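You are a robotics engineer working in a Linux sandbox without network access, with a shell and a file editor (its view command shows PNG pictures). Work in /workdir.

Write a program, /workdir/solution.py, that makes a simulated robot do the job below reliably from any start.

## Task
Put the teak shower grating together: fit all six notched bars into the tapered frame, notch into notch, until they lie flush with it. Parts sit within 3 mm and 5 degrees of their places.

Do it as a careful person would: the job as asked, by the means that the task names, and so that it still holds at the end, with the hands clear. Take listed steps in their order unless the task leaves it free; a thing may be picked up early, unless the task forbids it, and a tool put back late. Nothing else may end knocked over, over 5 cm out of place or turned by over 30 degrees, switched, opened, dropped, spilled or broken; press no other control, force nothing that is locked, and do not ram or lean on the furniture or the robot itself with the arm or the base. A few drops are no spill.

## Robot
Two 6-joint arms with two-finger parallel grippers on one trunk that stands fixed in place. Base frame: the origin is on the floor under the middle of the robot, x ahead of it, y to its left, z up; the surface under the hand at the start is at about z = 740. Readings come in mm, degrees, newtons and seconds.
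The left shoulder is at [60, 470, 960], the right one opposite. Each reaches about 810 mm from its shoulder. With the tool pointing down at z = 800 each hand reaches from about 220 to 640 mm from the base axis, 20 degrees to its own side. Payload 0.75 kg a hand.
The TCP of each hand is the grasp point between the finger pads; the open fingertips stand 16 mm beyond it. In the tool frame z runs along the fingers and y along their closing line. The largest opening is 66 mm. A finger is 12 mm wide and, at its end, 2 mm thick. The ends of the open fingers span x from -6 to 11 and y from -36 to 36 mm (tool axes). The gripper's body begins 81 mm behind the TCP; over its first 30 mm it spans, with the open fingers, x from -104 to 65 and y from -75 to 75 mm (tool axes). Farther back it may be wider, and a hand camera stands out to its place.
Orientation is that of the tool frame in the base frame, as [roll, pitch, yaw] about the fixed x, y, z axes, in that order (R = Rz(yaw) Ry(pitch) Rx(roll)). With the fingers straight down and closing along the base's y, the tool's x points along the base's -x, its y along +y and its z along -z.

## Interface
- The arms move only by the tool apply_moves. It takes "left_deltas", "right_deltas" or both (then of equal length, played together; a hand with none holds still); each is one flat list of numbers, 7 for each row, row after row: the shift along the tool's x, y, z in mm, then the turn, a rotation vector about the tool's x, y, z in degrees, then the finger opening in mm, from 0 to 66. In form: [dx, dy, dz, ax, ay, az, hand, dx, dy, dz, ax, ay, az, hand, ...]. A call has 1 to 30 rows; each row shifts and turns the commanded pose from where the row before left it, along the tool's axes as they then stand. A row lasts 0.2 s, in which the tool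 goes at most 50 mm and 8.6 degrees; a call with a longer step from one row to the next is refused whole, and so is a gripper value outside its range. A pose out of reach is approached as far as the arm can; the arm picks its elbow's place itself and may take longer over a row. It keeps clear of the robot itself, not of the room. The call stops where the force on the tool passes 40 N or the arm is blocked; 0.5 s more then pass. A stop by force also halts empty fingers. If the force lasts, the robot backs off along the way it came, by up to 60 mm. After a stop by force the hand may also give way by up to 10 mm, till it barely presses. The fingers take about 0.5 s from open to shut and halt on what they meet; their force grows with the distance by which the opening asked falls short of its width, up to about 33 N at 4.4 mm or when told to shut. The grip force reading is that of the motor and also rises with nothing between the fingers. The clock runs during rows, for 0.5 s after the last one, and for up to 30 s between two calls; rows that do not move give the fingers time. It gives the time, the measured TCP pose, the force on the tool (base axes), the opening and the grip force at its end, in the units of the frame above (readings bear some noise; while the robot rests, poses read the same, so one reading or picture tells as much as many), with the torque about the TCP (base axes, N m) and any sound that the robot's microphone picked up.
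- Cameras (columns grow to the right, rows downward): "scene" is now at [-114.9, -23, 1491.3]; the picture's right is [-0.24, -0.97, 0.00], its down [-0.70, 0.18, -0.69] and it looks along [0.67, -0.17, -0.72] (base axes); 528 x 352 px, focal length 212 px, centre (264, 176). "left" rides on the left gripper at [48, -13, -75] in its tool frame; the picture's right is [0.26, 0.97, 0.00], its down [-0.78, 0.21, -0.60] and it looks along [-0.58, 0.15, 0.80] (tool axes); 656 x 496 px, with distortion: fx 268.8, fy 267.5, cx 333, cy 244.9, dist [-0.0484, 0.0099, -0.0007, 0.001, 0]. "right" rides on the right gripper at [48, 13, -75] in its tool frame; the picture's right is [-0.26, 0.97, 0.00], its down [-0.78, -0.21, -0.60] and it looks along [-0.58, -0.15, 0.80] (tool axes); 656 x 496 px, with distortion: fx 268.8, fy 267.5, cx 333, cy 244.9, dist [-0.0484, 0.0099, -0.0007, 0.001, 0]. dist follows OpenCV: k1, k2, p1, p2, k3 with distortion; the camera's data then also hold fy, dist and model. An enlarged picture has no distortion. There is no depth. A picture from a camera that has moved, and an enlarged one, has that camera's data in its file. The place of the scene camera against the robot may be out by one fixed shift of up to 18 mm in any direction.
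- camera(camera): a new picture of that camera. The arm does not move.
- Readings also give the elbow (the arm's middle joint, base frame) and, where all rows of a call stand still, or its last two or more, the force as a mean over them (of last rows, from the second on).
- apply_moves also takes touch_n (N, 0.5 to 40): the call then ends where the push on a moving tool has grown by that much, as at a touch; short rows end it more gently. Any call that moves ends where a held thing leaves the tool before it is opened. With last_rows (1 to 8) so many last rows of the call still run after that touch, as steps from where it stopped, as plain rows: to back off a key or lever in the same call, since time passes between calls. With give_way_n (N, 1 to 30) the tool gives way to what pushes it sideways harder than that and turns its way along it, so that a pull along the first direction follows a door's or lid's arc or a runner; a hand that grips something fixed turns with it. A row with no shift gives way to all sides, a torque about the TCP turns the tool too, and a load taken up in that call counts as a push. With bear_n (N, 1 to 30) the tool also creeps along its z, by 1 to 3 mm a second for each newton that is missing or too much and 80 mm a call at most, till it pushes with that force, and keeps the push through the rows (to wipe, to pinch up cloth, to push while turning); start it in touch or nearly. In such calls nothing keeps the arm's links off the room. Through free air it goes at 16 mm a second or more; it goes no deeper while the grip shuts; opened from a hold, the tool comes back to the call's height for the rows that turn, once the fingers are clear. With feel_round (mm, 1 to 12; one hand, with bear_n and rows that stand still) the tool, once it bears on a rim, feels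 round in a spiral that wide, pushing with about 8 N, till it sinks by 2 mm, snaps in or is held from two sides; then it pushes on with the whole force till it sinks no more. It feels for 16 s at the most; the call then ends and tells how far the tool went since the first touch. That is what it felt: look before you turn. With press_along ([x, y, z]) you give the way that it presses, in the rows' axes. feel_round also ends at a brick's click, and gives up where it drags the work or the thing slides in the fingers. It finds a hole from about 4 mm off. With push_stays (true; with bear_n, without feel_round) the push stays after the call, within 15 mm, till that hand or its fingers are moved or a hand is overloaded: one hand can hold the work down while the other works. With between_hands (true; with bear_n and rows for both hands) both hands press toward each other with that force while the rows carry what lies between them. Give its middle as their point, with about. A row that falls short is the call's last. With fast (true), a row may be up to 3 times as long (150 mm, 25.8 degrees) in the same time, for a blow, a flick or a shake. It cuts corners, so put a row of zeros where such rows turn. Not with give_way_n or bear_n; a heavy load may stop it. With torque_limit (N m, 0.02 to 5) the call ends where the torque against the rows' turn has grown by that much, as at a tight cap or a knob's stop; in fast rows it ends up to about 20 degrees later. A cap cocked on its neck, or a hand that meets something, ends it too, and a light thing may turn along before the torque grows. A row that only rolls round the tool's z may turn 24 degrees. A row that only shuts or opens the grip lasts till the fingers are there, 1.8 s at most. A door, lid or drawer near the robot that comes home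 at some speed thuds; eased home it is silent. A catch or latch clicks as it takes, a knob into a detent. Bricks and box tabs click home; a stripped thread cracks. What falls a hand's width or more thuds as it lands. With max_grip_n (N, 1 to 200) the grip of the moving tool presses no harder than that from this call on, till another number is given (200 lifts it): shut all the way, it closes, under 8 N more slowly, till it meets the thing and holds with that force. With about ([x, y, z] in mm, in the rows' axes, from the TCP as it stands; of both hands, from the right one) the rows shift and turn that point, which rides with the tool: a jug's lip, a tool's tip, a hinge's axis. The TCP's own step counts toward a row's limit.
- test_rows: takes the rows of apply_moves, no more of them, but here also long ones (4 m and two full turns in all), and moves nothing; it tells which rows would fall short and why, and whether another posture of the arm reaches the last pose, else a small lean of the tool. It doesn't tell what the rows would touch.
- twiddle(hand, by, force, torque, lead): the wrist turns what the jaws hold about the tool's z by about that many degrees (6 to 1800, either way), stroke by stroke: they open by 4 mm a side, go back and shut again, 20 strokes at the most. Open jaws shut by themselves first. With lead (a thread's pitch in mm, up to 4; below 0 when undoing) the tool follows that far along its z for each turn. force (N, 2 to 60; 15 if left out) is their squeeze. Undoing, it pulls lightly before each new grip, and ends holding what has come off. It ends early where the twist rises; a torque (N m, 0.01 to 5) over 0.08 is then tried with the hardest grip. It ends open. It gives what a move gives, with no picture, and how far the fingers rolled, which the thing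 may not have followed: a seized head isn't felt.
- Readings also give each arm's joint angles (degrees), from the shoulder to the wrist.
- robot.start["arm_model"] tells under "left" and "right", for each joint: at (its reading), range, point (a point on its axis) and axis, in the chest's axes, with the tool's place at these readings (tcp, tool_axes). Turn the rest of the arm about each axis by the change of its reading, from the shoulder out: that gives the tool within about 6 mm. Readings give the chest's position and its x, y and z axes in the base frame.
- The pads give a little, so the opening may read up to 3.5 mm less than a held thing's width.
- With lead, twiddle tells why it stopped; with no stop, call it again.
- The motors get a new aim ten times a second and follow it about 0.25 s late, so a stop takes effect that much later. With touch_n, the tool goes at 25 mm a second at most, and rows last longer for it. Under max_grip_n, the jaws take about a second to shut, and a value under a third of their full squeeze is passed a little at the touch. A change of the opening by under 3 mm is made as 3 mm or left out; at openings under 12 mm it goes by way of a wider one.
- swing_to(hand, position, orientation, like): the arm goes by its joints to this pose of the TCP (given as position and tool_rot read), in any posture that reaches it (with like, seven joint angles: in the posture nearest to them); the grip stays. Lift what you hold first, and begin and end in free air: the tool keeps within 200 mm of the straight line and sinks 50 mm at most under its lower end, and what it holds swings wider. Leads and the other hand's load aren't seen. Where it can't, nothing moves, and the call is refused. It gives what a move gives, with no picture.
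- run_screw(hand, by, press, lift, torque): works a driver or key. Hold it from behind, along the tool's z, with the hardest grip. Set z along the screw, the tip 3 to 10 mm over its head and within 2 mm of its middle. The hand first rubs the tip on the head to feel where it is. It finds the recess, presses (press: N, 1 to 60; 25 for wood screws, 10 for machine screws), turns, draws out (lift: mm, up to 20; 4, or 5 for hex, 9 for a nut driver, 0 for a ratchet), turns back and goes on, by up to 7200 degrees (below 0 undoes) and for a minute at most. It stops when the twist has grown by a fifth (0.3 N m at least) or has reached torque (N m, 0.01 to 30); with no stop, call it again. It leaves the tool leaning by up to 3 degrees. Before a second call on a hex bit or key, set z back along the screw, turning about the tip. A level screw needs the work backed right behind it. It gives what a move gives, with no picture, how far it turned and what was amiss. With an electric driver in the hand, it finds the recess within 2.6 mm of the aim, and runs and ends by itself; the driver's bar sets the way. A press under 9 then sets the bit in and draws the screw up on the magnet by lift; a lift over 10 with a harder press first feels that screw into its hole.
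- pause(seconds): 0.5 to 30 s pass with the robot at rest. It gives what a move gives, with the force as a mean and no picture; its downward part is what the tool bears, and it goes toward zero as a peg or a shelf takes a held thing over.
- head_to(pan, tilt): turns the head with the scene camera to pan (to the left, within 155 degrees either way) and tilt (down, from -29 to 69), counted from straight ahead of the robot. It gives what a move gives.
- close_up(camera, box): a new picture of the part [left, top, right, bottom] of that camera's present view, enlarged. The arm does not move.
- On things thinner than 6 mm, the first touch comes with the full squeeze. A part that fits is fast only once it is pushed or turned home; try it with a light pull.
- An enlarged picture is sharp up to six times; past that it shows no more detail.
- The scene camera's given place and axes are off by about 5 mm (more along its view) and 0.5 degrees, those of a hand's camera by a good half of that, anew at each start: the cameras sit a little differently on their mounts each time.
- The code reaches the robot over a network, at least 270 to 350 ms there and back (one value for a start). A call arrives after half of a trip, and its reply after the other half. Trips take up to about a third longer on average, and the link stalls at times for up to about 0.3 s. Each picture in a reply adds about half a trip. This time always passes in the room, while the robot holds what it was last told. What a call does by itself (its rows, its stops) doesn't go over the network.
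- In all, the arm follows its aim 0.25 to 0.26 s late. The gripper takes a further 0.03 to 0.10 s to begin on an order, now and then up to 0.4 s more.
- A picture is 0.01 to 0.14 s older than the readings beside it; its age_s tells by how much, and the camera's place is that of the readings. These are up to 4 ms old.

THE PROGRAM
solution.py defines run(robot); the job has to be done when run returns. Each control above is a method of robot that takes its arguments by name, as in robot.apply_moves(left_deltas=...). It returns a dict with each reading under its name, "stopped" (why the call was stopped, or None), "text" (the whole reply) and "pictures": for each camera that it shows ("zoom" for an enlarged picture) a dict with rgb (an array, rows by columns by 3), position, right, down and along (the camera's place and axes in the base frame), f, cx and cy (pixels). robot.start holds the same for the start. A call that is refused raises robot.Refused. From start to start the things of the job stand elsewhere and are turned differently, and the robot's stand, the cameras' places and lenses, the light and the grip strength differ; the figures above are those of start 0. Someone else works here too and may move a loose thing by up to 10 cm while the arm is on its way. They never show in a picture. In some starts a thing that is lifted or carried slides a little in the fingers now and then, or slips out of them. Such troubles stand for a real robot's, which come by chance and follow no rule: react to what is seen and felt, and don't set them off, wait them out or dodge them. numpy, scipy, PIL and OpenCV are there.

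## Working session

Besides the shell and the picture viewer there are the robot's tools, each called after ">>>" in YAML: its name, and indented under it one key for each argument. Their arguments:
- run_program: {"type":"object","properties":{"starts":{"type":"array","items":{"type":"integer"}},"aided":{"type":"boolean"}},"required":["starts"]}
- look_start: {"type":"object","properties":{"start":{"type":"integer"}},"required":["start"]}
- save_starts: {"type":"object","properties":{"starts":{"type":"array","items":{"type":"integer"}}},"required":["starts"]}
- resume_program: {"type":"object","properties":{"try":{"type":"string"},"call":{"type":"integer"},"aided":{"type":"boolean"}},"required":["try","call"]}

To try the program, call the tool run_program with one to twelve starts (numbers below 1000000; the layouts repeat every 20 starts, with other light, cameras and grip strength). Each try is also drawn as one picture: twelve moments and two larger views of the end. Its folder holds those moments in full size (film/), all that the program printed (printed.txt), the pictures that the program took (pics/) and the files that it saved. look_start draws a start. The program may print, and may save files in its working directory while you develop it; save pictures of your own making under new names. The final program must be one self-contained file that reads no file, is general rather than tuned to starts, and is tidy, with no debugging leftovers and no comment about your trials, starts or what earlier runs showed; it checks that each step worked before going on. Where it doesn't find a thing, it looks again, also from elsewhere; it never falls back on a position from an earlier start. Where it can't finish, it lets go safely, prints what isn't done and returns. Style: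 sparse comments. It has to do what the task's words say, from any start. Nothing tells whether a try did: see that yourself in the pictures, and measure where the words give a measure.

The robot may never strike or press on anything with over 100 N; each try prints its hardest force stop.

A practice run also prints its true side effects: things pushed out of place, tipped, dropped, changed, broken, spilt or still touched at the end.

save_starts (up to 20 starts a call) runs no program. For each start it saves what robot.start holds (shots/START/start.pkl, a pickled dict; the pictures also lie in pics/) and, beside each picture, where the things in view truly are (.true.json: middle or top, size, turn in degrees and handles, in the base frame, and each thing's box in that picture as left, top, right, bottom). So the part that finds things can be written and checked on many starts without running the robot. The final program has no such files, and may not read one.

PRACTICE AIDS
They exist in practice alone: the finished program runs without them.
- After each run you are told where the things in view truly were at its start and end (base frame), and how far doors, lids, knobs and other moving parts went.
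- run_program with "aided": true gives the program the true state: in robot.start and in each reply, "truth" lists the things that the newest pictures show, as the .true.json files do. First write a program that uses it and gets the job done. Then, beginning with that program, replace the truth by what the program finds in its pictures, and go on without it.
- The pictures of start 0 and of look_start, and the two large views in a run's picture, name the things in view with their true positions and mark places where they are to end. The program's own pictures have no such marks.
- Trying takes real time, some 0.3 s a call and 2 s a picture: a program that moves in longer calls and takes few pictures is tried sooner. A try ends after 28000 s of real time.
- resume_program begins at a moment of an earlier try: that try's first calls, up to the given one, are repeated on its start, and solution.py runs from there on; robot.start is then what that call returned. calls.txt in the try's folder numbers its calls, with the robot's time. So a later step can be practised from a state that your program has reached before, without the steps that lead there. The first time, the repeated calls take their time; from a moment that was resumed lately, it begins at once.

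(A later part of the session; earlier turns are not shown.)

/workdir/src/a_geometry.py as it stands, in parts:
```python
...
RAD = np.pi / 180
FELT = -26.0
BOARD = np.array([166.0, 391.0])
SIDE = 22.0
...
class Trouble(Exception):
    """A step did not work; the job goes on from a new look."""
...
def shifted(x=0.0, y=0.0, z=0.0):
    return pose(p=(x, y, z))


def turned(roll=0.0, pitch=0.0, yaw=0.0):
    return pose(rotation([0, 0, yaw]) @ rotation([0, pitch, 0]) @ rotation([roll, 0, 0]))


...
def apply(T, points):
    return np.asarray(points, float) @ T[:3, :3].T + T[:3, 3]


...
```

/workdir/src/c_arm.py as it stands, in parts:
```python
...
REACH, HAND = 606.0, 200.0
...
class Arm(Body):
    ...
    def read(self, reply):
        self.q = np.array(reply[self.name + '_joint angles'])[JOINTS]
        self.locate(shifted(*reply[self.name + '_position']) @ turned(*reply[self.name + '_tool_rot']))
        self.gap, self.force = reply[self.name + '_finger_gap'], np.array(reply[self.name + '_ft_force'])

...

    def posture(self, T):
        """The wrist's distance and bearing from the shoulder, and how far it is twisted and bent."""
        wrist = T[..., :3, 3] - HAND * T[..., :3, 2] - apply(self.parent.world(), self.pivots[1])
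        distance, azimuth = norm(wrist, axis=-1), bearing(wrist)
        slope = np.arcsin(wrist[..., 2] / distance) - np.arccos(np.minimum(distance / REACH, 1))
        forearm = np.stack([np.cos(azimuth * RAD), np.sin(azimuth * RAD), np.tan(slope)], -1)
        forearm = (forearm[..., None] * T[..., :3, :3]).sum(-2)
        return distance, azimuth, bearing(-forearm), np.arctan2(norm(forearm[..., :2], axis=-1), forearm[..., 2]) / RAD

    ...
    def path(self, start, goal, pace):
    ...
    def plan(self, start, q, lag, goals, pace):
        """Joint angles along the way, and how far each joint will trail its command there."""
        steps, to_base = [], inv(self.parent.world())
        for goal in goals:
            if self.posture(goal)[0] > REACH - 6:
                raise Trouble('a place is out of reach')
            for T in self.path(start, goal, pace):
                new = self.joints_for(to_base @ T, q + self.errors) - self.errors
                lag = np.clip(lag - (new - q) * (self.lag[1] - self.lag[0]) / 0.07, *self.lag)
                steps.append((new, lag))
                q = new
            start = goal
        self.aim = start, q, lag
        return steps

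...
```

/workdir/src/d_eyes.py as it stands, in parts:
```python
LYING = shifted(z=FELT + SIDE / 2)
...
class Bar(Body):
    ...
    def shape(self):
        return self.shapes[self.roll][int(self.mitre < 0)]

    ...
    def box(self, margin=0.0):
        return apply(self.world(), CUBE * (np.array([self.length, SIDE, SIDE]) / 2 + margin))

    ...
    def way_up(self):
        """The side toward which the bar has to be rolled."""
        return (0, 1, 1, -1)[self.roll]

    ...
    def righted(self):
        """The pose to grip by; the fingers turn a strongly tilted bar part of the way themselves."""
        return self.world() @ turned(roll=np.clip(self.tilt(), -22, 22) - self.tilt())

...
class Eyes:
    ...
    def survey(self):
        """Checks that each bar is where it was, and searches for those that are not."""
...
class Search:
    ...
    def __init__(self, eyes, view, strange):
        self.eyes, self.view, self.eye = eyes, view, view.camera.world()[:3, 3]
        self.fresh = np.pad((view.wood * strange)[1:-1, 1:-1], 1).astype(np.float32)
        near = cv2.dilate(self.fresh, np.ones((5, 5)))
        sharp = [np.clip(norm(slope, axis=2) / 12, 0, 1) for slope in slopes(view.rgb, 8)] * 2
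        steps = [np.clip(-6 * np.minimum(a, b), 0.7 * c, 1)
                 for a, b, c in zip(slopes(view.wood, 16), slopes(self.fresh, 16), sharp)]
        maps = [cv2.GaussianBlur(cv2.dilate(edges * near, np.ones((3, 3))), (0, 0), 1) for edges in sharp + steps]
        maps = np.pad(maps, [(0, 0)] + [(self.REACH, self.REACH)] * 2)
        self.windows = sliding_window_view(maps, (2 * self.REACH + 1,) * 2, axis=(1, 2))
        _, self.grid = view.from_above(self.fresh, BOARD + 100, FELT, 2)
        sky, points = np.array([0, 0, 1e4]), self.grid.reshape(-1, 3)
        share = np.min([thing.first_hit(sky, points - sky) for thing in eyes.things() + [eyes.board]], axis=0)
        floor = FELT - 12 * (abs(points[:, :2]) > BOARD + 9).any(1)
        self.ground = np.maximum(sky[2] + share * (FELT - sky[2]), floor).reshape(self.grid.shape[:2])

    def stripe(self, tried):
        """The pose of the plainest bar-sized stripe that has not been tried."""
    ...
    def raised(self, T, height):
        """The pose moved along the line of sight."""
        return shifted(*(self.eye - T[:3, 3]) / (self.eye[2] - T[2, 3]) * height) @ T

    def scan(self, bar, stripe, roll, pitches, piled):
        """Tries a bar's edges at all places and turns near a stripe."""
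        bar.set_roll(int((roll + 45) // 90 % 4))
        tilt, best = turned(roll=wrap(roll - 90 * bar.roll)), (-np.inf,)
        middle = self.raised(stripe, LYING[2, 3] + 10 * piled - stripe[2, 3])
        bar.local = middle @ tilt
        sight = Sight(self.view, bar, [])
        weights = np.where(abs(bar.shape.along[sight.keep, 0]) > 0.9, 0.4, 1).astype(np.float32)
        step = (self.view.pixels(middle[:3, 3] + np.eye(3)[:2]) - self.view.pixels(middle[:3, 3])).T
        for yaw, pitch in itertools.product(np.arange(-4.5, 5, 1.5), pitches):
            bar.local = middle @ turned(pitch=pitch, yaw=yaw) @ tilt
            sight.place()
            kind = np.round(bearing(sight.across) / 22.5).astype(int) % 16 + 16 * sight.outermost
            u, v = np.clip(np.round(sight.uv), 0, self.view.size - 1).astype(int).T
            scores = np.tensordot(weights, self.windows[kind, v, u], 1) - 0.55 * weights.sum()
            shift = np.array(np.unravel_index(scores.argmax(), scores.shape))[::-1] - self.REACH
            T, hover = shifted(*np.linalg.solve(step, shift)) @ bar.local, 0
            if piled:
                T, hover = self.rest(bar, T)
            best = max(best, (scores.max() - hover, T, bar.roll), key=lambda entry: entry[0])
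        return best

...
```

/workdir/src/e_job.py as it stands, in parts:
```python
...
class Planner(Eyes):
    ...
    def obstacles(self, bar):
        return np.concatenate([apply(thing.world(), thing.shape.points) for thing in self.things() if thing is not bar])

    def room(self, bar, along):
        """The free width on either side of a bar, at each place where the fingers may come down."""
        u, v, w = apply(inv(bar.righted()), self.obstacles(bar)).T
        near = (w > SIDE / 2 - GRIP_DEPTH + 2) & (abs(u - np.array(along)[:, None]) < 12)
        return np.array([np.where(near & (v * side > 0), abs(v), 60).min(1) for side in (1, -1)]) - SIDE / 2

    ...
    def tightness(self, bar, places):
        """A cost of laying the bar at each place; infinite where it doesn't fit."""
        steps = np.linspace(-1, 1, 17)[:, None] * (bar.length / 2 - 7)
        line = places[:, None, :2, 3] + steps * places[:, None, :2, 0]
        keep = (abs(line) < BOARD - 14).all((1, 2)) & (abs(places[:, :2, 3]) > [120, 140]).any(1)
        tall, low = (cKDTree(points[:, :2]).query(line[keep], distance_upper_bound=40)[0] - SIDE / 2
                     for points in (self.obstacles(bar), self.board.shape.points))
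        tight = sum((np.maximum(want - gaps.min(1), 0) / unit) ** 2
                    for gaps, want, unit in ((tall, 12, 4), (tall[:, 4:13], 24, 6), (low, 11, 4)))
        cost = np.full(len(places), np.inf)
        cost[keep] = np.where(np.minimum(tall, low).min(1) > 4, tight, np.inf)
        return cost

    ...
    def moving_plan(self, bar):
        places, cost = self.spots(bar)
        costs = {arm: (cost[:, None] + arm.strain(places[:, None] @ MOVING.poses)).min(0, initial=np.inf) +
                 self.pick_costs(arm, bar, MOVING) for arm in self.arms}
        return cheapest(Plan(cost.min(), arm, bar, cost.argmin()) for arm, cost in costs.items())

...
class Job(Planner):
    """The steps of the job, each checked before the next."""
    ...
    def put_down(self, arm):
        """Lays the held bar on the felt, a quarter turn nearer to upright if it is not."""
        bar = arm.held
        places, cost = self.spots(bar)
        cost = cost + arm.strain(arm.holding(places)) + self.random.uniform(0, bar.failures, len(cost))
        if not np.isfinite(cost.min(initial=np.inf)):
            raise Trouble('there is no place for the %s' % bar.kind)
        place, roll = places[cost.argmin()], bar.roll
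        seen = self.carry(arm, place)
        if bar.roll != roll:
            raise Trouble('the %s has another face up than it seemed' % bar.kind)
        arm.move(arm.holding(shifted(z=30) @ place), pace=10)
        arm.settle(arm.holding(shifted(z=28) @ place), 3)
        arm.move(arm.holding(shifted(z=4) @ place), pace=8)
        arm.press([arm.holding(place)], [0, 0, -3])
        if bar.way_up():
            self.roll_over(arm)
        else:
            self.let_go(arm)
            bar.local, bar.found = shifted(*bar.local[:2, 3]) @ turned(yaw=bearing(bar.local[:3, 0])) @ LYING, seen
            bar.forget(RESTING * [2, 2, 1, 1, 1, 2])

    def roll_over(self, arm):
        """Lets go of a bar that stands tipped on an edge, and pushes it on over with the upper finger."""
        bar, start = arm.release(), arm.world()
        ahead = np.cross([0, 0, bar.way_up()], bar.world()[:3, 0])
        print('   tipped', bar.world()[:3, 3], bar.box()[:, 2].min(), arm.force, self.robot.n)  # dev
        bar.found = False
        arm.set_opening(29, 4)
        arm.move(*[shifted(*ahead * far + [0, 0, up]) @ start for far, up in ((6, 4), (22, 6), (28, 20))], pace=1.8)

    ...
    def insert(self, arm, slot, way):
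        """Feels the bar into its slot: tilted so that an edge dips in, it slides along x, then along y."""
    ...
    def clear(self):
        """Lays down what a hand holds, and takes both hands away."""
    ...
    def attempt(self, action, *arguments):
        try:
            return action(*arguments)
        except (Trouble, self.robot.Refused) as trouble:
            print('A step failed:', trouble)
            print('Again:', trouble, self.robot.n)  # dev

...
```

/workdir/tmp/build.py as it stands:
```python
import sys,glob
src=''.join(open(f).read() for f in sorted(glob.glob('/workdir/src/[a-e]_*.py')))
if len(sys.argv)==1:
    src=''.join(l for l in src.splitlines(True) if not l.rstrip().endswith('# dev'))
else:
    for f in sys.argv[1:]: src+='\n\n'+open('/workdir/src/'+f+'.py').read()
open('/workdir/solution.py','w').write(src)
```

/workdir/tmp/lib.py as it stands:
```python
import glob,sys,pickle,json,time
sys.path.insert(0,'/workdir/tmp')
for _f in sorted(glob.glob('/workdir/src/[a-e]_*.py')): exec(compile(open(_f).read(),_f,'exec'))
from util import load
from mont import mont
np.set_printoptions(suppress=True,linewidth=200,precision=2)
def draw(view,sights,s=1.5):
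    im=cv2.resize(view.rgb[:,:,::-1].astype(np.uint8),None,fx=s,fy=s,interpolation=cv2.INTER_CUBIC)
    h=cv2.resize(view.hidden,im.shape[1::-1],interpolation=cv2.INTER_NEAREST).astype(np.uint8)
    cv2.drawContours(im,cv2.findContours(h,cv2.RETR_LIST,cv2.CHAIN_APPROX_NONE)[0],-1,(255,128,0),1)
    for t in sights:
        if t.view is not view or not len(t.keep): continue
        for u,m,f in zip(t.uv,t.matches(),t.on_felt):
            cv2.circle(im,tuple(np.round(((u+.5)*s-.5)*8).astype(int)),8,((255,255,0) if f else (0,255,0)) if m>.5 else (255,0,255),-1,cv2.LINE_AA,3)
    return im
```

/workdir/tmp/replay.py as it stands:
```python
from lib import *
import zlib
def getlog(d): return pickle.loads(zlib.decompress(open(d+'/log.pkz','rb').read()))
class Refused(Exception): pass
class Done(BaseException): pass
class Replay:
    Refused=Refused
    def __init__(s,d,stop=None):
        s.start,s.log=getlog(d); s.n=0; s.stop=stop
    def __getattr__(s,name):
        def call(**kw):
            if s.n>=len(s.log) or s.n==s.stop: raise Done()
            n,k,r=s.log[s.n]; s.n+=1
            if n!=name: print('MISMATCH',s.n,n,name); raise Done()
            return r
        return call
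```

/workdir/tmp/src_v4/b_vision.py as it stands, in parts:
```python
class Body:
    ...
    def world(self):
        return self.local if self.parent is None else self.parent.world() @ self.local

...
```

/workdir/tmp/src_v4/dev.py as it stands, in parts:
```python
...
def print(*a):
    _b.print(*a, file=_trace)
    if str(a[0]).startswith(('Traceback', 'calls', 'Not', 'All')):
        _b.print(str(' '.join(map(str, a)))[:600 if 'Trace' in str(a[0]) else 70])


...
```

View /workdir/runs/019_start21/film.png

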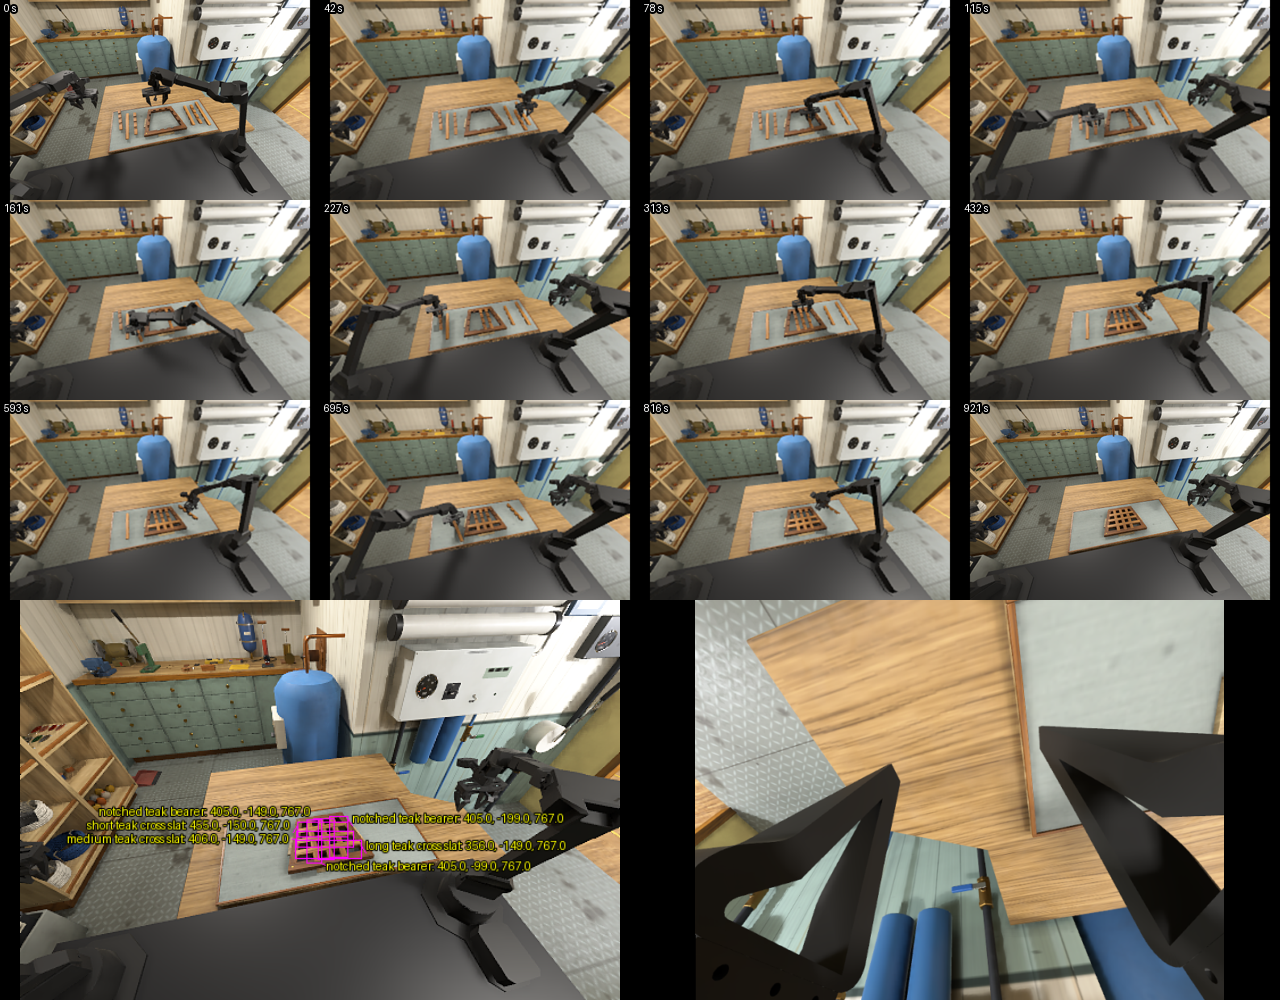

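```bash
cd /workdir && for d in runs/017_* runs/018_* runs/019_*; do awk -v d=${d##*/} '/^do/{act=$0} /tipped/{t=$0; split(act,a," "); print d, a[3], a[4], "roll", a[length(a)-3], t; want=1; next} /^   trial/{if(want){print "      ->", $0; want=0}}' $d/trace.txt; done | sed 's/  */ /g' | paste - - | cut -c1-210
```

```text
017_start10 right long roll 3 tipped [ 7.57 -256.19 -11.16] -26.734178682575276 [24.57 0.07 3.61] [-6. -0.3 4.5] 386	 -> trial long slat 123 0.9 [ 18.43 -263.01 -15.02] [-0.01 -0. 60.05] 0 [ 24. -247.]
017_start11 left medium roll 1 tipped [ 87.4 261.96 -12.04] -27.558613183027134 [24.65 0.12 4.71] [-2.6 1. 7.9] 403	 -> trial medium slat 120 0.93 [ 75.18 259.49 -15.01] [ 0.01 0.01 105.29] 0 [ 70. 261.]
018_start14 left bearer roll 3 tipped [ 16.37 344.38 -11.87] -27.29907056710033 [0. 2.2 8.5] 158	 -> trial bearer 129 0.93 [ 16.74 356.22 -15.02] [ 0.01 0.01 -0.93] 0 [ 14. 353.]
018_start15 left bearer roll 3 tipped [ 7.14 343.28 -11.36] -26.856296205981376 [-0.5 0.2 2.7] 335	 -> trial bearer 134 0.95 [ 7.36 334.68 -15.05] [0. 0.01 0.25] 1 [ 4. 333.]
018_start15 left bearer roll 1 tipped [ 5.49 332.91 -11.4 ] -26.866869266642553 [1.5 0.8 4.4] 368	 -> trial bearer 134 0.94 [ 5.41 323.95 -15.05] [ 0.01 0.01 -0.04] 1 [ 2. 321.]
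018_start15 left bearer roll 1 tipped [ 35.35 344.07 -11.72] -27.12484221739082 [1.6 0.5 1.5] 399	 -> trial bearer 129 0.93 [ 35.25 354.89 -15.03] [ 0. 0.01 -1.16] 0 [ 32. 353.]
018_start16 left bearer roll 3 tipped [ 29.99 332.56 -11.9 ] -27.459743301636905 [2.3 0.1 2.1] 306	 -> trial bearer 134 0.94 [ 27.93 324.54 -15.03] [ 0.01 0. -0.06] 1 [ 24. 321.]
018_start16 left bearer roll 1 tipped [-37.28 332.63 -10.72] -26.230607226038796 [-0.2 0. 8.3] 388	 -> trial bearer 139 0.97 [-37.07 323.75 -15.04] [0.01 0. 0.11] 1 [-40. 321.]
018_start16 left bearer roll 1 tipped [ 43.39 343.22 -11.23] -26.985561507941355 [-2.6 0.9 2.9] 423	 -> trial bearer 128 0.92 [ 43.54 354.99 -15.03] [ 0.01 0.01 -0.27] 0 [ 46. 353.]
018_start18 right bearer roll 3 tipped [ 53.04 206.18 -11.75] -27.259941509034974 [-1.4 -3.4 6.1] 328	 -> trial bearer 129 0.94 [ 49.46 193.81 -15.01] [ 0.01 -0.02 164.62] 0 [ 52. 191.]
018_start18 right bearer roll 2 tipped [ 53.92 206.64 -10.34] -26.039052428795827 [-1.6 -3.2 3.8] 475	 -> trial bearer 123 0.91 [ 52.64 198.58 -15.02] [ -0. 0. 166.43] 1 [ 48. 197.]
018_start18 left bearer roll 1 tipped [ 10.72 331.91 -11.57] -27.29413296323778 [ 1.7 -0.6 6.8] 512	 -> trial bearer 129 0.93 [ 10.08 343.19 -15.03] [ 0.01 0.01 -0.81] 0 [ 8. 341.]
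018_start18 right short roll 1 tipped [ 34.79 -260.16 -10.98] -26.754210645719922 [-1.6 0.3 2.8] 688	 -> trial short slat 119 0.87 [ 37.35 -252.48 -15.02] [ 0.01 -0. 164.82] 1 [ 34. -247.]
018_start18 right short roll 1 tipped [ 5.15 -247.33 -11.83] -27.723614596732872 [-2.2 0.7 4.5] 717	 -> trial short slat 118 0.95 [ 5.22 -260.36 -15.02] [-0.01 0. 0.08] 0 [ 4. -259.]
018_start19 right medium roll 3 tipped [ 29.26 -297.55 -11.65] -27.18735669393731 [-0.4 -2.8 2.4] 415	 -> trial medium slat 125 0.97 [ 28.38 -309.09 -15.06] [-0.01 0. -0.45] 0 [ 20. -305.]
019_start20 right medium roll 3 tipped [ 22.11 -282.67 -11.14] -26.661473524748644 [ 0.9 -1.7 7.7] 448	 -> trial medium slat 123 0.94 [ 18.74 -294.54 -15.06] [ 0.01 0. 164.93] 0 [ 16. -291.]
019_start21 right short roll 2 tipped [ 31.34 -291.91 -10.3 ] -25.716211240574957 [0. 2.2 5.4] 311	 -> trial short slat 135 0.89 [ 35.71 -300.07 -15.04] [-0.02 0. 29.82] 2 [ 34. -293.]
019_start21 right short roll 2 tipped [ 49.2 -326.71 -6.77] -22.575147449116876 [-1. 3.6 17.3] 344	 -> trial short slat 126 0.89 [ 48.09 -339.47 -15.03] [-0.02 0.01 -0.32] 2 [ 38. -335.]
019_start21 right short roll 2 tipped [ 37.78 -232.21 -10.47] -25.899042894516022 [-5.1 0. 8.2] 379	 -> trial short slat 136 0.91 [ 30.86 -220.96 -15.05] [-0. 0.01 29.6 ] 1 [ 24. -221.]
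019_start21 right short roll 2 tipped [ 28.45 -292.28 -10.24] -25.80105102743203 [-4.1 -1.9 6.4] 431	 -> trial short slat 125 0.85 [ 24.53 -279.51 -15.09] [-0.01 0. 14.9 ] 1 [ 22. -277.]
019_start21 right short roll 1 tipped [ 41.88 -233.03 -11.7 ] -27.1933045928899 [0.3 0.3 5. ] 544	 -> trial short slat 109 0.83 [ 34.6 -221.07 -15.01] [-0. 0. 30.03] 0 [ 28. -221.]
```

```bash
cd /workdir/tmp && cat > t20.py <<'E'
from replay import *
cases=[('017_start10',386,1),('017_start11',403,1),('018_start14',158,1),('018_start15',335,0),('018_start15',368,0),('018_start15',399,1),('018_start16',306,0),('018_start16',388,0),('018_start16',423,1),('018_start18',328,1),('018_start18',475,-1),('018_start18',512,1),('018_start18',688,0),('018_start18',717,1),('018_start19',415,1),('019_start20',448,1),('019_start21',311,0),('019_start21',344,0),('019_start21',379,1),('019_start21',431,1),('019_start21',544,1)]
last=None
for d,n,ok in cases:
    if d!=last: s,log=getlog('../runs/'+d); last=d
    h='left' if 'left_deltas' in log[n-1][1] else 'right'
    P=lambda i: np.array(log[i-1][2][h+'_position'])
    R=(turned(*log[n-1][2][h+'_tool_rot']))[:3,:3]
    print(d,n,ok,h[0],'zaxis',R[:,2],'pre',P(n-2)-P(n),'open',P(n+1)-P(n),log[n][2][h+'_finger_gap'],np.array(log[n][2][h+'_ft_force']),'end',P(n+2)-P(n),'gap0',log[n-1][2][h+'_finger_gap'])
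E
python3 t20.py; grep -n -B3 -A3 'tipped' ../runs/019_start21/trace.txt | head -40 | cut -c1-200
```

```text
017_start10 386 1 r zaxis [-0.51  0.24 -0.83] pre [-0.8  0.   4.3] open [0.1 0.1 0.1] 29.1 [ 0.3  1.1 -0.8] end [ 24.9 -13.5  22.2] gap0 21.0
017_start11 403 1 l zaxis [ 0.57  0.17 -0.8 ] pre [0.3 0.4 4.2] open [ 0.1 -0.3 -0.1] 29.1 [ 1.2 -2.   0. ] end [-26.5  -7.1  15.8] gap0 21.1
018_start14 158 1 l zaxis [ 0.22 -0.57 -0.79] pre [ 2.  -0.2  5.7] open [-0.9  0.  -1.9] 28.8 [-0.3  0.7  4.3] end [-0.2 27.3 20.1] gap0 21.1
018_start15 335 0 l zaxis [ 0.04 -0.58 -0.81] pre [-1.5 -0.3  5.4] open [-0.4  0.1 -0.9] 29.1 [-1.1 -0.3  1.2] end [ 0.4 24.9 24.5] gap0 21.0
018_start15 368 0 l zaxis [ 0.03 -0.58 -0.82] pre [-0.5 -1.1  3.9] open [-0.2  0.5 -0.2] 29.1 [-0.6  0.5 -0.8] end [-1.3 26.1 23.5] gap0 21.0
018_start15 399 1 l zaxis [ 0.03 -0.58 -0.81] pre [1.  0.3 4.7] open [-0.6  0.3 -0.5] 29.1 [-1.1  0.5  1.6] end [ 0.3 27.2 22.5] gap0 21.0
018_start16 306 0 l zaxis [-0.01 -0.57 -0.82] pre [ 1.1 -1.   6.1] open [-0.1  0.1  0.1] 29.1 [-0.6  0.5  0.5] end [ 3.1 26.2 28.9] gap0 21.1
018_start16 388 0 l zaxis [-0.01 -0.58 -0.82] pre [ 3.3 -0.1  5.4] open [-1.6  0.9 -3.4] 29.1 [0.3 0.  0.3] end [-0.4 26.5 21.4] gap0 21.1
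018_start16 423 1 l zaxis [-0.   -0.58 -0.82] pre [-4.2  0.8  2.5] open [ 0.2 -0.8  0.2] 29.1 [1.8 0.7 0.5] end [-0.6 26.3 19.8] gap0 21.1
018_start18 328 1 r zaxis [ 0.16  0.59 -0.79] pre [0.9 2.8 6.8] open [-0.2  0.  -0.1] 29.0 [1.6 1.1 0.3] end [ -8.3 -26.9  19.3] gap0 20.9
018_start18 475 -1 r zaxis [ 0.15  0.58 -0.8 ] pre [-1.9 -0.2  1.9] open [0.2 0.  0.1] 29.2 [-1.2 -1.1 -0.6] end [ -7.1 -28.1  17.3] gap0 21.4
018_start18 512 1 l zaxis [-0.27 -0.63 -0.73] pre [ 1.6 -1.3  5.5] open [-1.8  2.2 -4.6] 29.0 [-0.7  0.1  1. ] end [-2.5 27.1 18.5] gap0 20.9
018_start18 688 0 r zaxis [ 0.19  0.58 -0.79] pre [-0.8  1.4  4.5] open [-0.7 -0.3 -1.2] 29.0 [-1.8  1.  -0.3] end [ -6.3 -26.1  23.9] gap0 20.9
018_start18 717 1 r zaxis [ 0.04  0.62 -0.79] pre [-0.4  0.1  4.8] open [-0.6 -0.2 -1.6] 29.0 [-1.5  0.6  2.4] end [ -0.6 -26.5  19.7] gap0 20.9
018_start19 415 1 r zaxis [ 0.16  0.57 -0.81] pre [0.3 0.  4. ] open [0.  0.5 0.1] 28.4 [ 0.2 -2.8  9.4] end [  2.2 -30.9  23.6] gap0 20.9
019_start20 448 1 r zaxis [ 0.25  0.54 -0.8 ] pre [ 2.6 -0.1  4.9] open [-0.1  0.2  0.2] 29.0 [ 0.7 -0.6 -0.9] end [ -8.6 -26.5  17.6] gap0 21.0
019_start21 311 0 r zaxis [ 0.27 -0.51 -0.81] pre [0.  0.2 4.3] open [ 0.4 -0.2  0.2] 29.2 [ 1.5 -0.2  0.1] end [-12.   25.8  24.1] gap0 21.1
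019_start21 344 0 r zaxis [-0.03 -0.59 -0.81] pre [-0.3 -0.3  0.5] open [0.  0.  0.2] 29.2 [-0.9 -0.5 -0.2] end [ 2.5 29.3 22.7] gap0 21.1
019_start21 379 1 r zaxis [ 0.26 -0.53 -0.81] pre [-0.3 -0.2  4.9] open [ 0.4 -0.3  0.3] 29.6 [ 1.8 -0.4 -0.5] end [-9.8 26.6 22.5] gap0 21.4
019_start21 431 1 r zaxis [ 0.12 -0.57 -0.81] pre [-0.3  0.1  3.3] open [ 0.3 -0.3  0.2] 29.6 [ 1.5 -0.2  1.2] end [-6.5 26.9 20.3] gap0 21.4
019_start21 544 1 r zaxis [ 0.26 -0.51 -0.82] pre [2.5 0.6 4.8] open [0.1 0.1 0.2] 29.2 [-1.  -0.7 -1. ] end [-13.   25.9  22.7] gap0 21.1
69-   seat long slat 0.95 1.1 0 63
70-survey [('med', [0, 273, -15], 0, -29), ('sho', [39, -186, -15], 2, -59)]
71-do move_bar right short slat [  39.31 -186.32  -15.11] [-0.12 -0.02 23.12] 2 1.1 12 287
72:   tipped [  31.34 -291.91  -10.3 ] -25.716211240574957 [0.  2.2 5.4] 311
73-   trial short slat 135 0.89 [  35.71 -300.07  -15.04] [-0.02  0.   29.82] 2 [  34. -293.]
74-survey [('med', [0, 273, -15], 0, -29), ('sho', [36, -300, -15], 2, -40)]
75-do move_bar right short slat [  35.71 -300.07  -15.04] [-0.02  0.   29.82] 2 0.8 12 320
76:   tipped [  49.2  -326.71   -6.77] -22.575147449116876 [-1.   3.6 17.3] 344
77-   trial short slat 126 0.89 [  48.09 -339.47  -15.03] [-0.02  0.01 -0.32] 2 [  38. -335.]
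78-survey [('med', [0, 273, -15], 0, -29), ('sho', [48, -339, -15], 2, -26)]
79-do move_bar right short slat [  48.09 -339.47  -15.03] [-0.02  0.01 -0.32] 2 1.0 12 353
80:   tipped [  37.78 -232.21  -10.47] -25.899042894516022 [-5.1  0.   8.2] 379
81-   trial short slat 136 0.91 [  30.86 -220.96  -15.05] [-0.    0.01 29.6 ] 1 [  24. -221.]
82-survey [('med', [0, 273, -15], 0, -28), ('sho', [31, -221, -15], 1, -39)]
83-do move_bar right short slat [  30.86 -220.96  -15.05] [-0.    0.01 29.6 ] 1 1.5 12 388
--
87-   trial short slat 141 0.93 [  36.99 -243.65  -15.05] [-0.02 -0.   29.32] 2 [  36. -237.]
88-survey [('med', [0, 273, -15], 0, -27), ('sho', [37, -244, -15], 2, -35)]
89-do move_bar right short slat [  36.99 -243.65  -15.05] [-0.02 -0.   29.32] 2 2.4 12 411
90:   tipped [  28.45 -292.28  -10.24] -25.80105102743203 [-4.1 -1.9  6.4] 431
91-   trial short slat 125 0.85 [  24.53 -279.51  -15.09] [-0.01  0.   14.9 ] 1 [  22. -277.]
92-survey [('med', [0, 273, -15], 0, -27), ('sho', [25, -280, -15], 1, -32)]
93-do move_bar left medium slat [  0.11 273.46 -15.32] [ 0.17  0.03 -0.04] 0 2.4 0 440
--
105-   seat medium slat 0.95 1.0 0 -42
106-survey [('sho', [25, -279, -15], 1, -79)]
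107-do move_bar right short slat [  25.31 -279.09  -15.12] [-0.04  0.03 14.95] 1 2.3 0 520
108:   tipped [  41.88 -233.03  -11.7 ] -27.1933045928899 [0.3 0.3 5. ] 544
109-   trial short slat 109 0.83 [  34.6  -221.07  -15.01] [-0.    0.   30.03] 0 [  28. -221.]
110-survey [('sho', [35, -221, -15], 0, -6)]
111-do fit_bar right short slat [  34.6  -221.07  -15.01] [-0.    0.   30.03] 0 2.0 2 553
```

```bash
cd /workdir && cp -r src tmp/src_v5 && python3 - <<'E'
p='src/e_job.py'; s=open(p).read()
s=s.replace("for far, up in ((6, 4), (22, 6), (28, 20))], pace=1.8)","for far, up in ((14, 1), (22, 5), (32, 18))], pace=1.8)")
open(p,'w').write(s)
E
cat > src/x_topple.py <<'E'
def experiment(robot):
    job = Job(robot)
    job.clear(); job.survey()
    rng = np.random.default_rng(int(abs(robot.start['left_position'][0]) * 10))
    roll_over, note = job.roll_over, {}
    def watched(arm):
        bar = arm.held
        note.update(p=bar.world()[:3, 3].copy(), ahead=np.cross([0, 0, bar.way_up()], bar.world()[:3, 0]), z=arm.world()[2, 3], low=bar.box()[:, 2].min())
        roll_over(arm)
        note.update(rise=arm.world()[2, 3] - note['z'], force=arm.force)
    job.roll_over = watched
    out = []
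    for k in range(14):
        bars = [b for b in job.bars if b.found]
        bar = ([b for b in bars if b.roll] or [bars[rng.integers(len(bars))]])[0]
        if bar.roll == 0:
            side = int(rng.choice([-1, 1]))
            bar.way_up = lambda: side
        note.clear()
        cost, arm, _, grip = job.moving_plan(bar)
        if cost < 50:
            job.attempt(job.move_bar, arm, bar, grip)
        vars(bar).pop('way_up', None)
        job.attempt(job.clear); job.attempt(job.survey)
        if 'rise' in note:
            near = min((b for b in job.bars if b.found), key=lambda b: norm(b.world()[:3, 3] - note['p']))
            out.append('%s%+.0f/%.0f' % (arm.name[0], (near.world()[:3, 3] - note['p']) @ note['ahead'], note['rise'] - 18))
            print('Again roll', arm.name, bar.kind, out[-1], round(note['low'], 1), robot.n)
    _b.print(' '.join(out))
E
python3 tmp/build.py dev x_topple
```

```text
(no output)
```

>>> run_program:
  starts: [15,16,1]

```text
start 15: the program ran to its end; ended at 777 s after 483 calls; force stops 0; side effects: none; picture: runs/020_start15/film.png
truly, at the start (base frame, mm): notched teak bearer middle [395.0, 185.0, 763.0], turned -90.0 degrees; notched teak bearer middle [405.0, -430.0, 763.0], turned -90.0 degrees; notched teak bearer middle [415.0, 65.0, 763.0], turned -90.0 degrees; long teak cross slat middle [405.0, -490.0, 763.0], turned 0.0 degrees; medium teak cross slat middle [405.0, 125.0, 763.0], turned 180.0 degrees; short teak cross slat middle [405.0, -370.0, 763.0], turned -180.0 degrees; teak grating frame middle [405.0, -150.0, 765.0], turned -90.0 degrees; grating work board middle [405.0, -150.0, 750.0], turned -90.0 degrees
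truly, at the end (base frame, mm): notched teak bearer middle [452.0, 194.0, 763.0], turned 89.0 degrees; notched teak bearer middle [405.0, -430.0, 763.0], turned -90.0 degrees; notched teak bearer middle [428.0, 96.0, 763.0], turned -86.0 degrees; long teak cross slat middle [402.0, -510.0, 763.0], turned 180.0 degrees; medium teak cross slat middle [405.0, 125.0, 763.0], turned -180.0 degrees; short teak cross slat middle [405.0, -370.0, 763.0], turned 180.0 degrees
r+12/-2 r+14/-0 l+13/-9 l+13/-7 r+14/-0 r+14/1 l+13/-7 l-9/6 l+12/1 r+13/-1 r+13/-1
calls 483 cpu 66

start 16: the program ran to its end; ended at 370 s after 209 calls; force stops 0; side effects: none; picture: runs/020_start16/film.png
truly, at the start (base frame, mm): notched teak bearer middle [395.0, 185.0, 763.0], turned -90.0 degrees; notched teak bearer middle [405.0, -430.0, 763.0], turned -90.0 degrees; notched teak bearer middle [415.0, 65.0, 763.0], turned -90.0 degrees; long teak cross slat middle [405.0, -490.0, 763.0], turned 0.0 degrees; medium teak cross slat middle [384.0, 111.0, 763.0], turned 178.0 degrees; short teak cross slat middle [405.0, -370.0, 763.0], turned 180.0 degrees; teak grating frame middle [405.0, -150.0, 765.0], turned -90.0 degrees; grating work board middle [405.0, -150.0, 750.0], turned -90.0 degrees
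truly, at the end (base frame, mm): notched teak bearer middle [395.0, 185.0, 763.0], turned -90.0 degrees; notched teak bearer middle [404.0, -430.0, 763.0], turned -90.0 degrees; notched teak bearer middle [608.0, -431.0, 751.0], turned 11.0 degrees; long teak cross slat middle [405.0, -490.0, 763.0], turned 0.0 degrees; medium teak cross slat middle [384.0, 111.0, 763.0], turned 178.0 degrees; short teak cross slat middle [391.0, -383.0, 763.0], turned -2.0 degrees; watermaker seacock middle [882.0, -751.0, 650.0], turned to -0.0 degrees (shut 0.0, open 90.0); watermaker pressure knob middle [848.0, -860.0, 1130.0], turned to 0.0 degrees (shut 0.0, open 180.0)
truly, parts that move: watermaker pressure knob turns from 0 (shut) to 180 (open) degrees: 0 at the start, 0 to 0 on the way, 0 at the end; watermaker seacock turns from 0 (shut) to 90 (open) degrees: -0 at the start, -0 to -0 on the way, -0 at the end
r+12/0 r+11/1
calls 209 cpu 47

start 1: the program ran to its end; ended at 751 s after 464 calls; force stops 0; side effects: none; picture: runs/020_start1/film.png
truly, at the start (base frame, mm): notched teak bearer middle [475.0, 181.0, 763.0], turned 97.0 degrees; notched teak bearer middle [405.0, -430.0, 763.0], turned -90.0 degrees; notched teak bearer middle [415.0, 65.0, 763.0], turned -90.0 degrees; long teak cross slat middle [405.0, -490.0, 763.0], turned 0.0 degrees; medium teak cross slat middle [405.0, 125.0, 763.0], turned 180.0 degrees; short teak cross slat middle [405.0, -370.0, 763.0], turned 180.0 degrees; teak grating frame middle [405.0, -150.0, 765.0], turned -90.0 degrees; grating work board middle [405.0, -150.0, 750.0], turned -90.0 degrees
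truly, at the end (base frame, mm): notched teak bearer middle [452.0, 197.0, 763.0], turned 90.0 degrees; notched teak bearer middle [458.0, -411.0, 763.0], turned -75.0 degrees; notched teak bearer middle [415.0, 65.0, 763.0], turned -90.0 degrees; long teak cross slat middle [404.0, -506.0, 763.0], turned -1.0 degrees; medium teak cross slat middle [405.0, 125.0, 763.0], turned 180.0 degrees; short teak cross slat middle [447.0, -357.0, 763.0], turned -165.0 degrees
r+13/-0 r+14/1 r+13/0 r+14/0 r+14/-2 r+13/-4 r+14/-1 r+14/-5 l+13/-5 l+13/-2 r+13/1 r+8/-0 r+13/-1
calls 464 cpu 69
```

```bash
cd /workdir && cut -c1-190 runs/020_start16/trace.txt | head -40; echo; grep -vE '^   (trial|tipped)' runs/020_start15/trace.txt | cut -c1-160 | head -40
```

```text
   trial medium slat 118 0.94 [-20.76 260.24 -15.03] [ 0.    0.01 -2.13] 0 [-20. 259.]
   trial long slat 132 0.96 [   0.19 -339.33  -15.03] [-0.02  0.01  0.03] 0 [ -20. -335.]
   trial short slat 113 0.9 [   0.4  -219.59  -15.01] [-0.01  0.    0.02] 0 [  -2. -219.]
   trial bearer 136 0.96 [   0.38 -279.7   -15.07] [-0.02  0.   -0.03] 0 [   0. -277.]
   trial bearer 122 0.91 [ 10.02 214.44 -15.02] [0.01 0.01 0.04] 0 [  8. 213.]
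   trial bearer 122 0.87 [ -9.94 334.27 -15.03] [0.01 0.01 0.09] 0 [-12. 333.]
   tipped [ 126.81 -215.97  -12.77] -28.329456688932634 [ 6.6 -0.5  7.7] 37
A step failed: a place is out of reach
Again: a place is out of reach 38
   trial bearer 122 0.91 [ 117.11 -215.59  -15.02] [-0.01 -0.02 89.82] 0 [ 112. -221.]
   tipped [ -13.62 -244.52  -11.55] -26.93262130850308 [2.4 2.3 6.5] 66
   trial short slat 126 0.94 [ -13.66 -232.24  -15.02] [-0.01  0.   -0.5 ] 3 [ -10. -227.]
Again roll right short slat r+12/0 -26.9 75
   tipped [ -12.   -244.02   -8.96] -25.550170834649744 [-1.4  0.7 12.9] 102
   trial short slat 117 0.95 [ -13.54 -233.14  -15.02] [-0.01  0.   -1.54] 0 [ -14. -231.]
Again roll right short slat r+11/1 -25.6 112
   STOP 154 stopped in row 19 (right hand): the held thing left the tool; the commanded pose is now the measured one
A step failed: stopped in row 19 (right hand): the held thing left the tool; the commanded pose is now the measured one
Again: stopped in row 19 (right hand): the held thing left the tool; the commanded pose is now the measured one 154
   trial bearer 67 0.62 [-183.45 -121.28  -12.82] [-21.23 -20.91  88.29] 2 [-186. -117.]
   trial bearer 42 0.53 [ 164.41 -246.47   -7.51] [-34.08 -34.26  85.27] 2 [ 162. -217.]
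   trial bearer -12 0.31 [253.11 -29.08 -22.8 ] [-33.98 -38.35  89.35] 2 [232. -21.]
A step failed: the short slat does not lie as it was seen
Again: the short slat does not lie as it was seen 166
   trial short slat 115 0.93 [ -13.6  -233.14  -15.03] [-0.01  0.   -1.49] 0 [ -14. -231.]
   trial bearer 54 0.53 [-183.78 -157.92  -11.31] [-20.49 -19.76  88.39] 2 [-186. -139.]
   trial bearer 36 0.43 [ 164.16 -178.4    -7.34] [-34.42 -34.07  85.13] 2 [ 168. -185.]
   trial bearer 71 0.76 [ 183.09 -269.61   -7.77] [  3.78   0.62 102.84] 1 [ 190. -259.]
A step failed: a place is out of reach
Again: a place is out of reach 173
A step failed: a place is out of reach
Again: a place is out of reach 173
A step failed: a place is out of reach
Again: a place is out of reach 177
A step failed: a place is out of reach
Again: a place is out of reach 177
A step failed: a place is out of reach
Again: a place is out of reach 181
A step failed: a place is out of reach
Again: a place is out of reach 181

Again roll right long slat r+12/-2 -27.0 47
Again roll right long slat r+14/-0 -27.3 80
   STOP 94 stopped in row 5 (right hand): the held thing left the tool; the commanded pose is now the measured one
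A step failed: stopped in row 5 (right hand): the held thing left the tool; the commanded pose is now the measured one
Again: stopped in row 5 (right hand): the held thing left the tool; the commanded pose is now the measured one 94
Again roll left bearer l+13/-9 -27.2 142
Again roll left bearer l+13/-7 -27.4 174
Again roll right long slat r+14/-0 -27.0 211
Again roll right long slat r+14/1 -26.6 246
Again roll left bearer l+13/-7 -27.1 282
   STOP 298 stopped in row 6 (left hand): the held thing left the tool; the commanded pose is now the measured one
A step failed: stopped in row 6 (left hand): the held thing left the tool; the commanded pose is now the measured one
Again: stopped in row 6 (left hand): the held thing left the tool; the commanded pose is now the measured one 298
Again roll left bearer l-9/6 -27.3 349
Again roll left bearer l+12/1 -27.2 386
Again roll right long slat r+13/-1 -26.8 425
Again roll right long slat r+13/-1 -27.3 458
   STOP 472 stopped in row 10 (left hand): the held thing left the tool; the commanded pose is now the measured one
A step failed: stopped in row 10 (left hand): the held thing left the tool; the commanded pose is now the measured one
Again: stopped in row 10 (left hand): the held thing left the tool; the commanded pose is now the measured one 472
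calls 483 cpu 66
```

View /workdir/runs/020_start16/film.png

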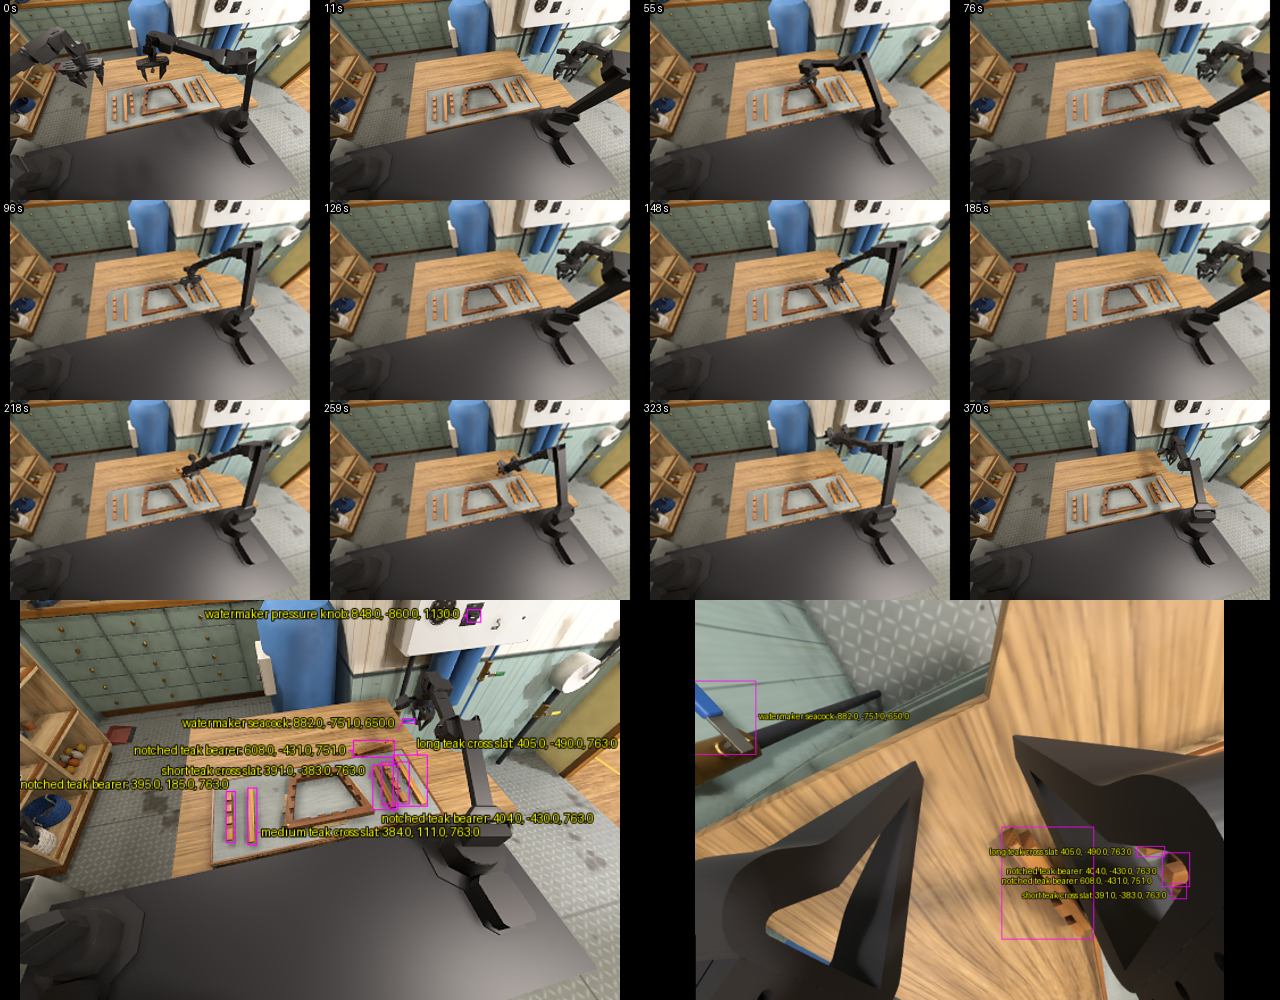

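```bash
cd /workdir && python3 - <<'E'
p='src/c_arm.py'; s=open(p).read()
old=s[s.index("    def posture(self, T):"):s.index("        distance, azimuth = norm(wrist")]
new='''    def wrist(self, T):
        """From the shoulder to the wrist."""
        return T[..., :3, 3] - HAND * T[..., :3, 2] - apply(self.parent.world(), self.pivots[1])

    def within_reach(self, T):
        wrist = self.wrist(T)
        return shifted(*wrist * min(0, (REACH - 8) / norm(wrist) - 1)) @ T

    def posture(self, T):
        """The wrist's distance and bearing from the shoulder, and how far it is twisted and bent."""
        wrist = self.wrist(T)
'''
s=s.replace(old,new)
s=s.replace('''        for goal in goals:
            if self.posture(goal)[0] > REACH - 6:
                raise Trouble('a place is out of reach')
''','''        for goal in map(self.within_reach, goals):
''')
open(p,'w').write(s)

p='src/a_geometry.py'; s=open(p).read()
s=s.replace("FELT = -26.0\n","FELT, TABLE = -26.0, -38.0\n")
open(p,'w').write(s)

p='src/d_eyes.py'; s=open(p).read()
s=s.replace("floor = FELT - 12 * (abs(points[:, :2]) > BOARD + 9).any(1)","floor = np.where((abs(points[:, :2]) > BOARD + 9).any(1), TABLE, FELT)")
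s=s.replace('''        middle = self.raised(stripe, LYING[2, 3] + 10 * piled - stripe[2, 3])
''','''        middle = self.raised(stripe, LYING[2, 3] + 10 * piled - stripe[2, 3])
        if (abs(middle[:2, 3]) > BOARD + 4).any():
            middle = self.raised(middle, TABLE - FELT)
''')
open(p,'w').write(s)

p='src/e_job.py'; s=open(p).read()
s=s.replace('''        u, v, w = apply(inv(bar.righted()), self.obstacles(bar)).T
''','''        u, v, w = apply(inv(bar.righted()), np.r_[self.obstacles(bar), self.board.shape.points]).T
''')
s=s.replace('''        cost = np.full(len(places), np.inf)
        cost[keep] = np.where(np.minimum(tall, low).min(1) > 4, tight, np.inf)
''','''        brink = np.maximum(abs(line[keep]) + 60 - BOARD, 0).max(2) / 25
        cost = np.full(len(places), np.inf)
        cost[keep] = np.where(np.minimum(tall, low).min(1) > 4, tight + (brink ** 2).mean(1), np.inf)
''')
s=s.replace("self.random.uniform(0, bar.failures, len(cost))","self.random.uniform(0, bar.failures + 0.5, len(cost))")
open(p,'w').write(s)
E
cat tmp/t16.py | head -50; python3 - <<'E'
import sys; sys.path.insert(0,'/workdir/tmp')
import os; os.chdir('/workdir/tmp')
from replay import *
s,log=getlog('../runs/020_start16')
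print([(i+1,n[:5],k.get('camera','')[:1]) for i,(n,k,r) in enumerate(log) if i<14 or 150<=i<176])
E
```

```text
from replay import *
r=Replay('../runs/016_start3'); job=Job(r)
job.clear(); job.find_frame()
def V(n): return job.masked(r.log[n-1][2]['pictures']['zoom'])
t=time.time(); v=V(9); job.fit([v],[[job.frame]]); job.search(v); print(time.time()-t)
ims=[]
def test(n,lost):
    for b in job.bars:
        if lost(b): b.found=False
    t=time.time(); v=V(n); job.fit([v],[[job.frame]],-1) ; job.search(v); print(n,time.time()-t)
    ims.append(draw(v,job.sights([v]),1.4))
test(82,lambda b:b.world()[1,3]>320)
test(115,lambda b:b.world()[1,3]<-250)
test(257,lambda b:not b.found or abs(b.world()[1,3])>250 or b.kind=='bearer')
test(258,lambda b:b.world()[1,3]>250)
cv2.imwrite('m.png',np.vstack([np.hstack(ims[:2]),np.hstack(ims[2:4])]))
[(1, 'swing', ''), (2, 'swing', ''), (3, 'apply', ''), (4, 'apply', ''), (5, 'apply', ''), (6, 'apply', ''), (7, 'camer', 's'), (8, 'close', 's'), (9, 'close', 's'), (10, 'close', 's'), (11, 'close', 's'), (12, 'close', 's'), (13, 'apply', ''), (14, 'apply', ''), (151, 'apply', ''), (152, 'apply', ''), (153, 'apply', ''), (154, 'apply', ''), (155, 'apply', ''), (156, 'apply', ''), (157, 'apply', ''), (158, 'apply', ''), (159, 'apply', ''), (160, 'close', 's'), (161, 'close', 's'), (162, 'close', 's'), (163, 'close', 's'), (164, 'apply', ''), (165, 'apply', ''), (166, 'close', 'r'), (167, 'apply', ''), (168, 'apply', ''), (169, 'apply', ''), (170, 'close', 's'), (171, 'close', 's'), (172, 'close', 's'), (173, 'close', 's'), (174, 'close', 's'), (175, 'close', 's'), (176, 'close', 's')]
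```

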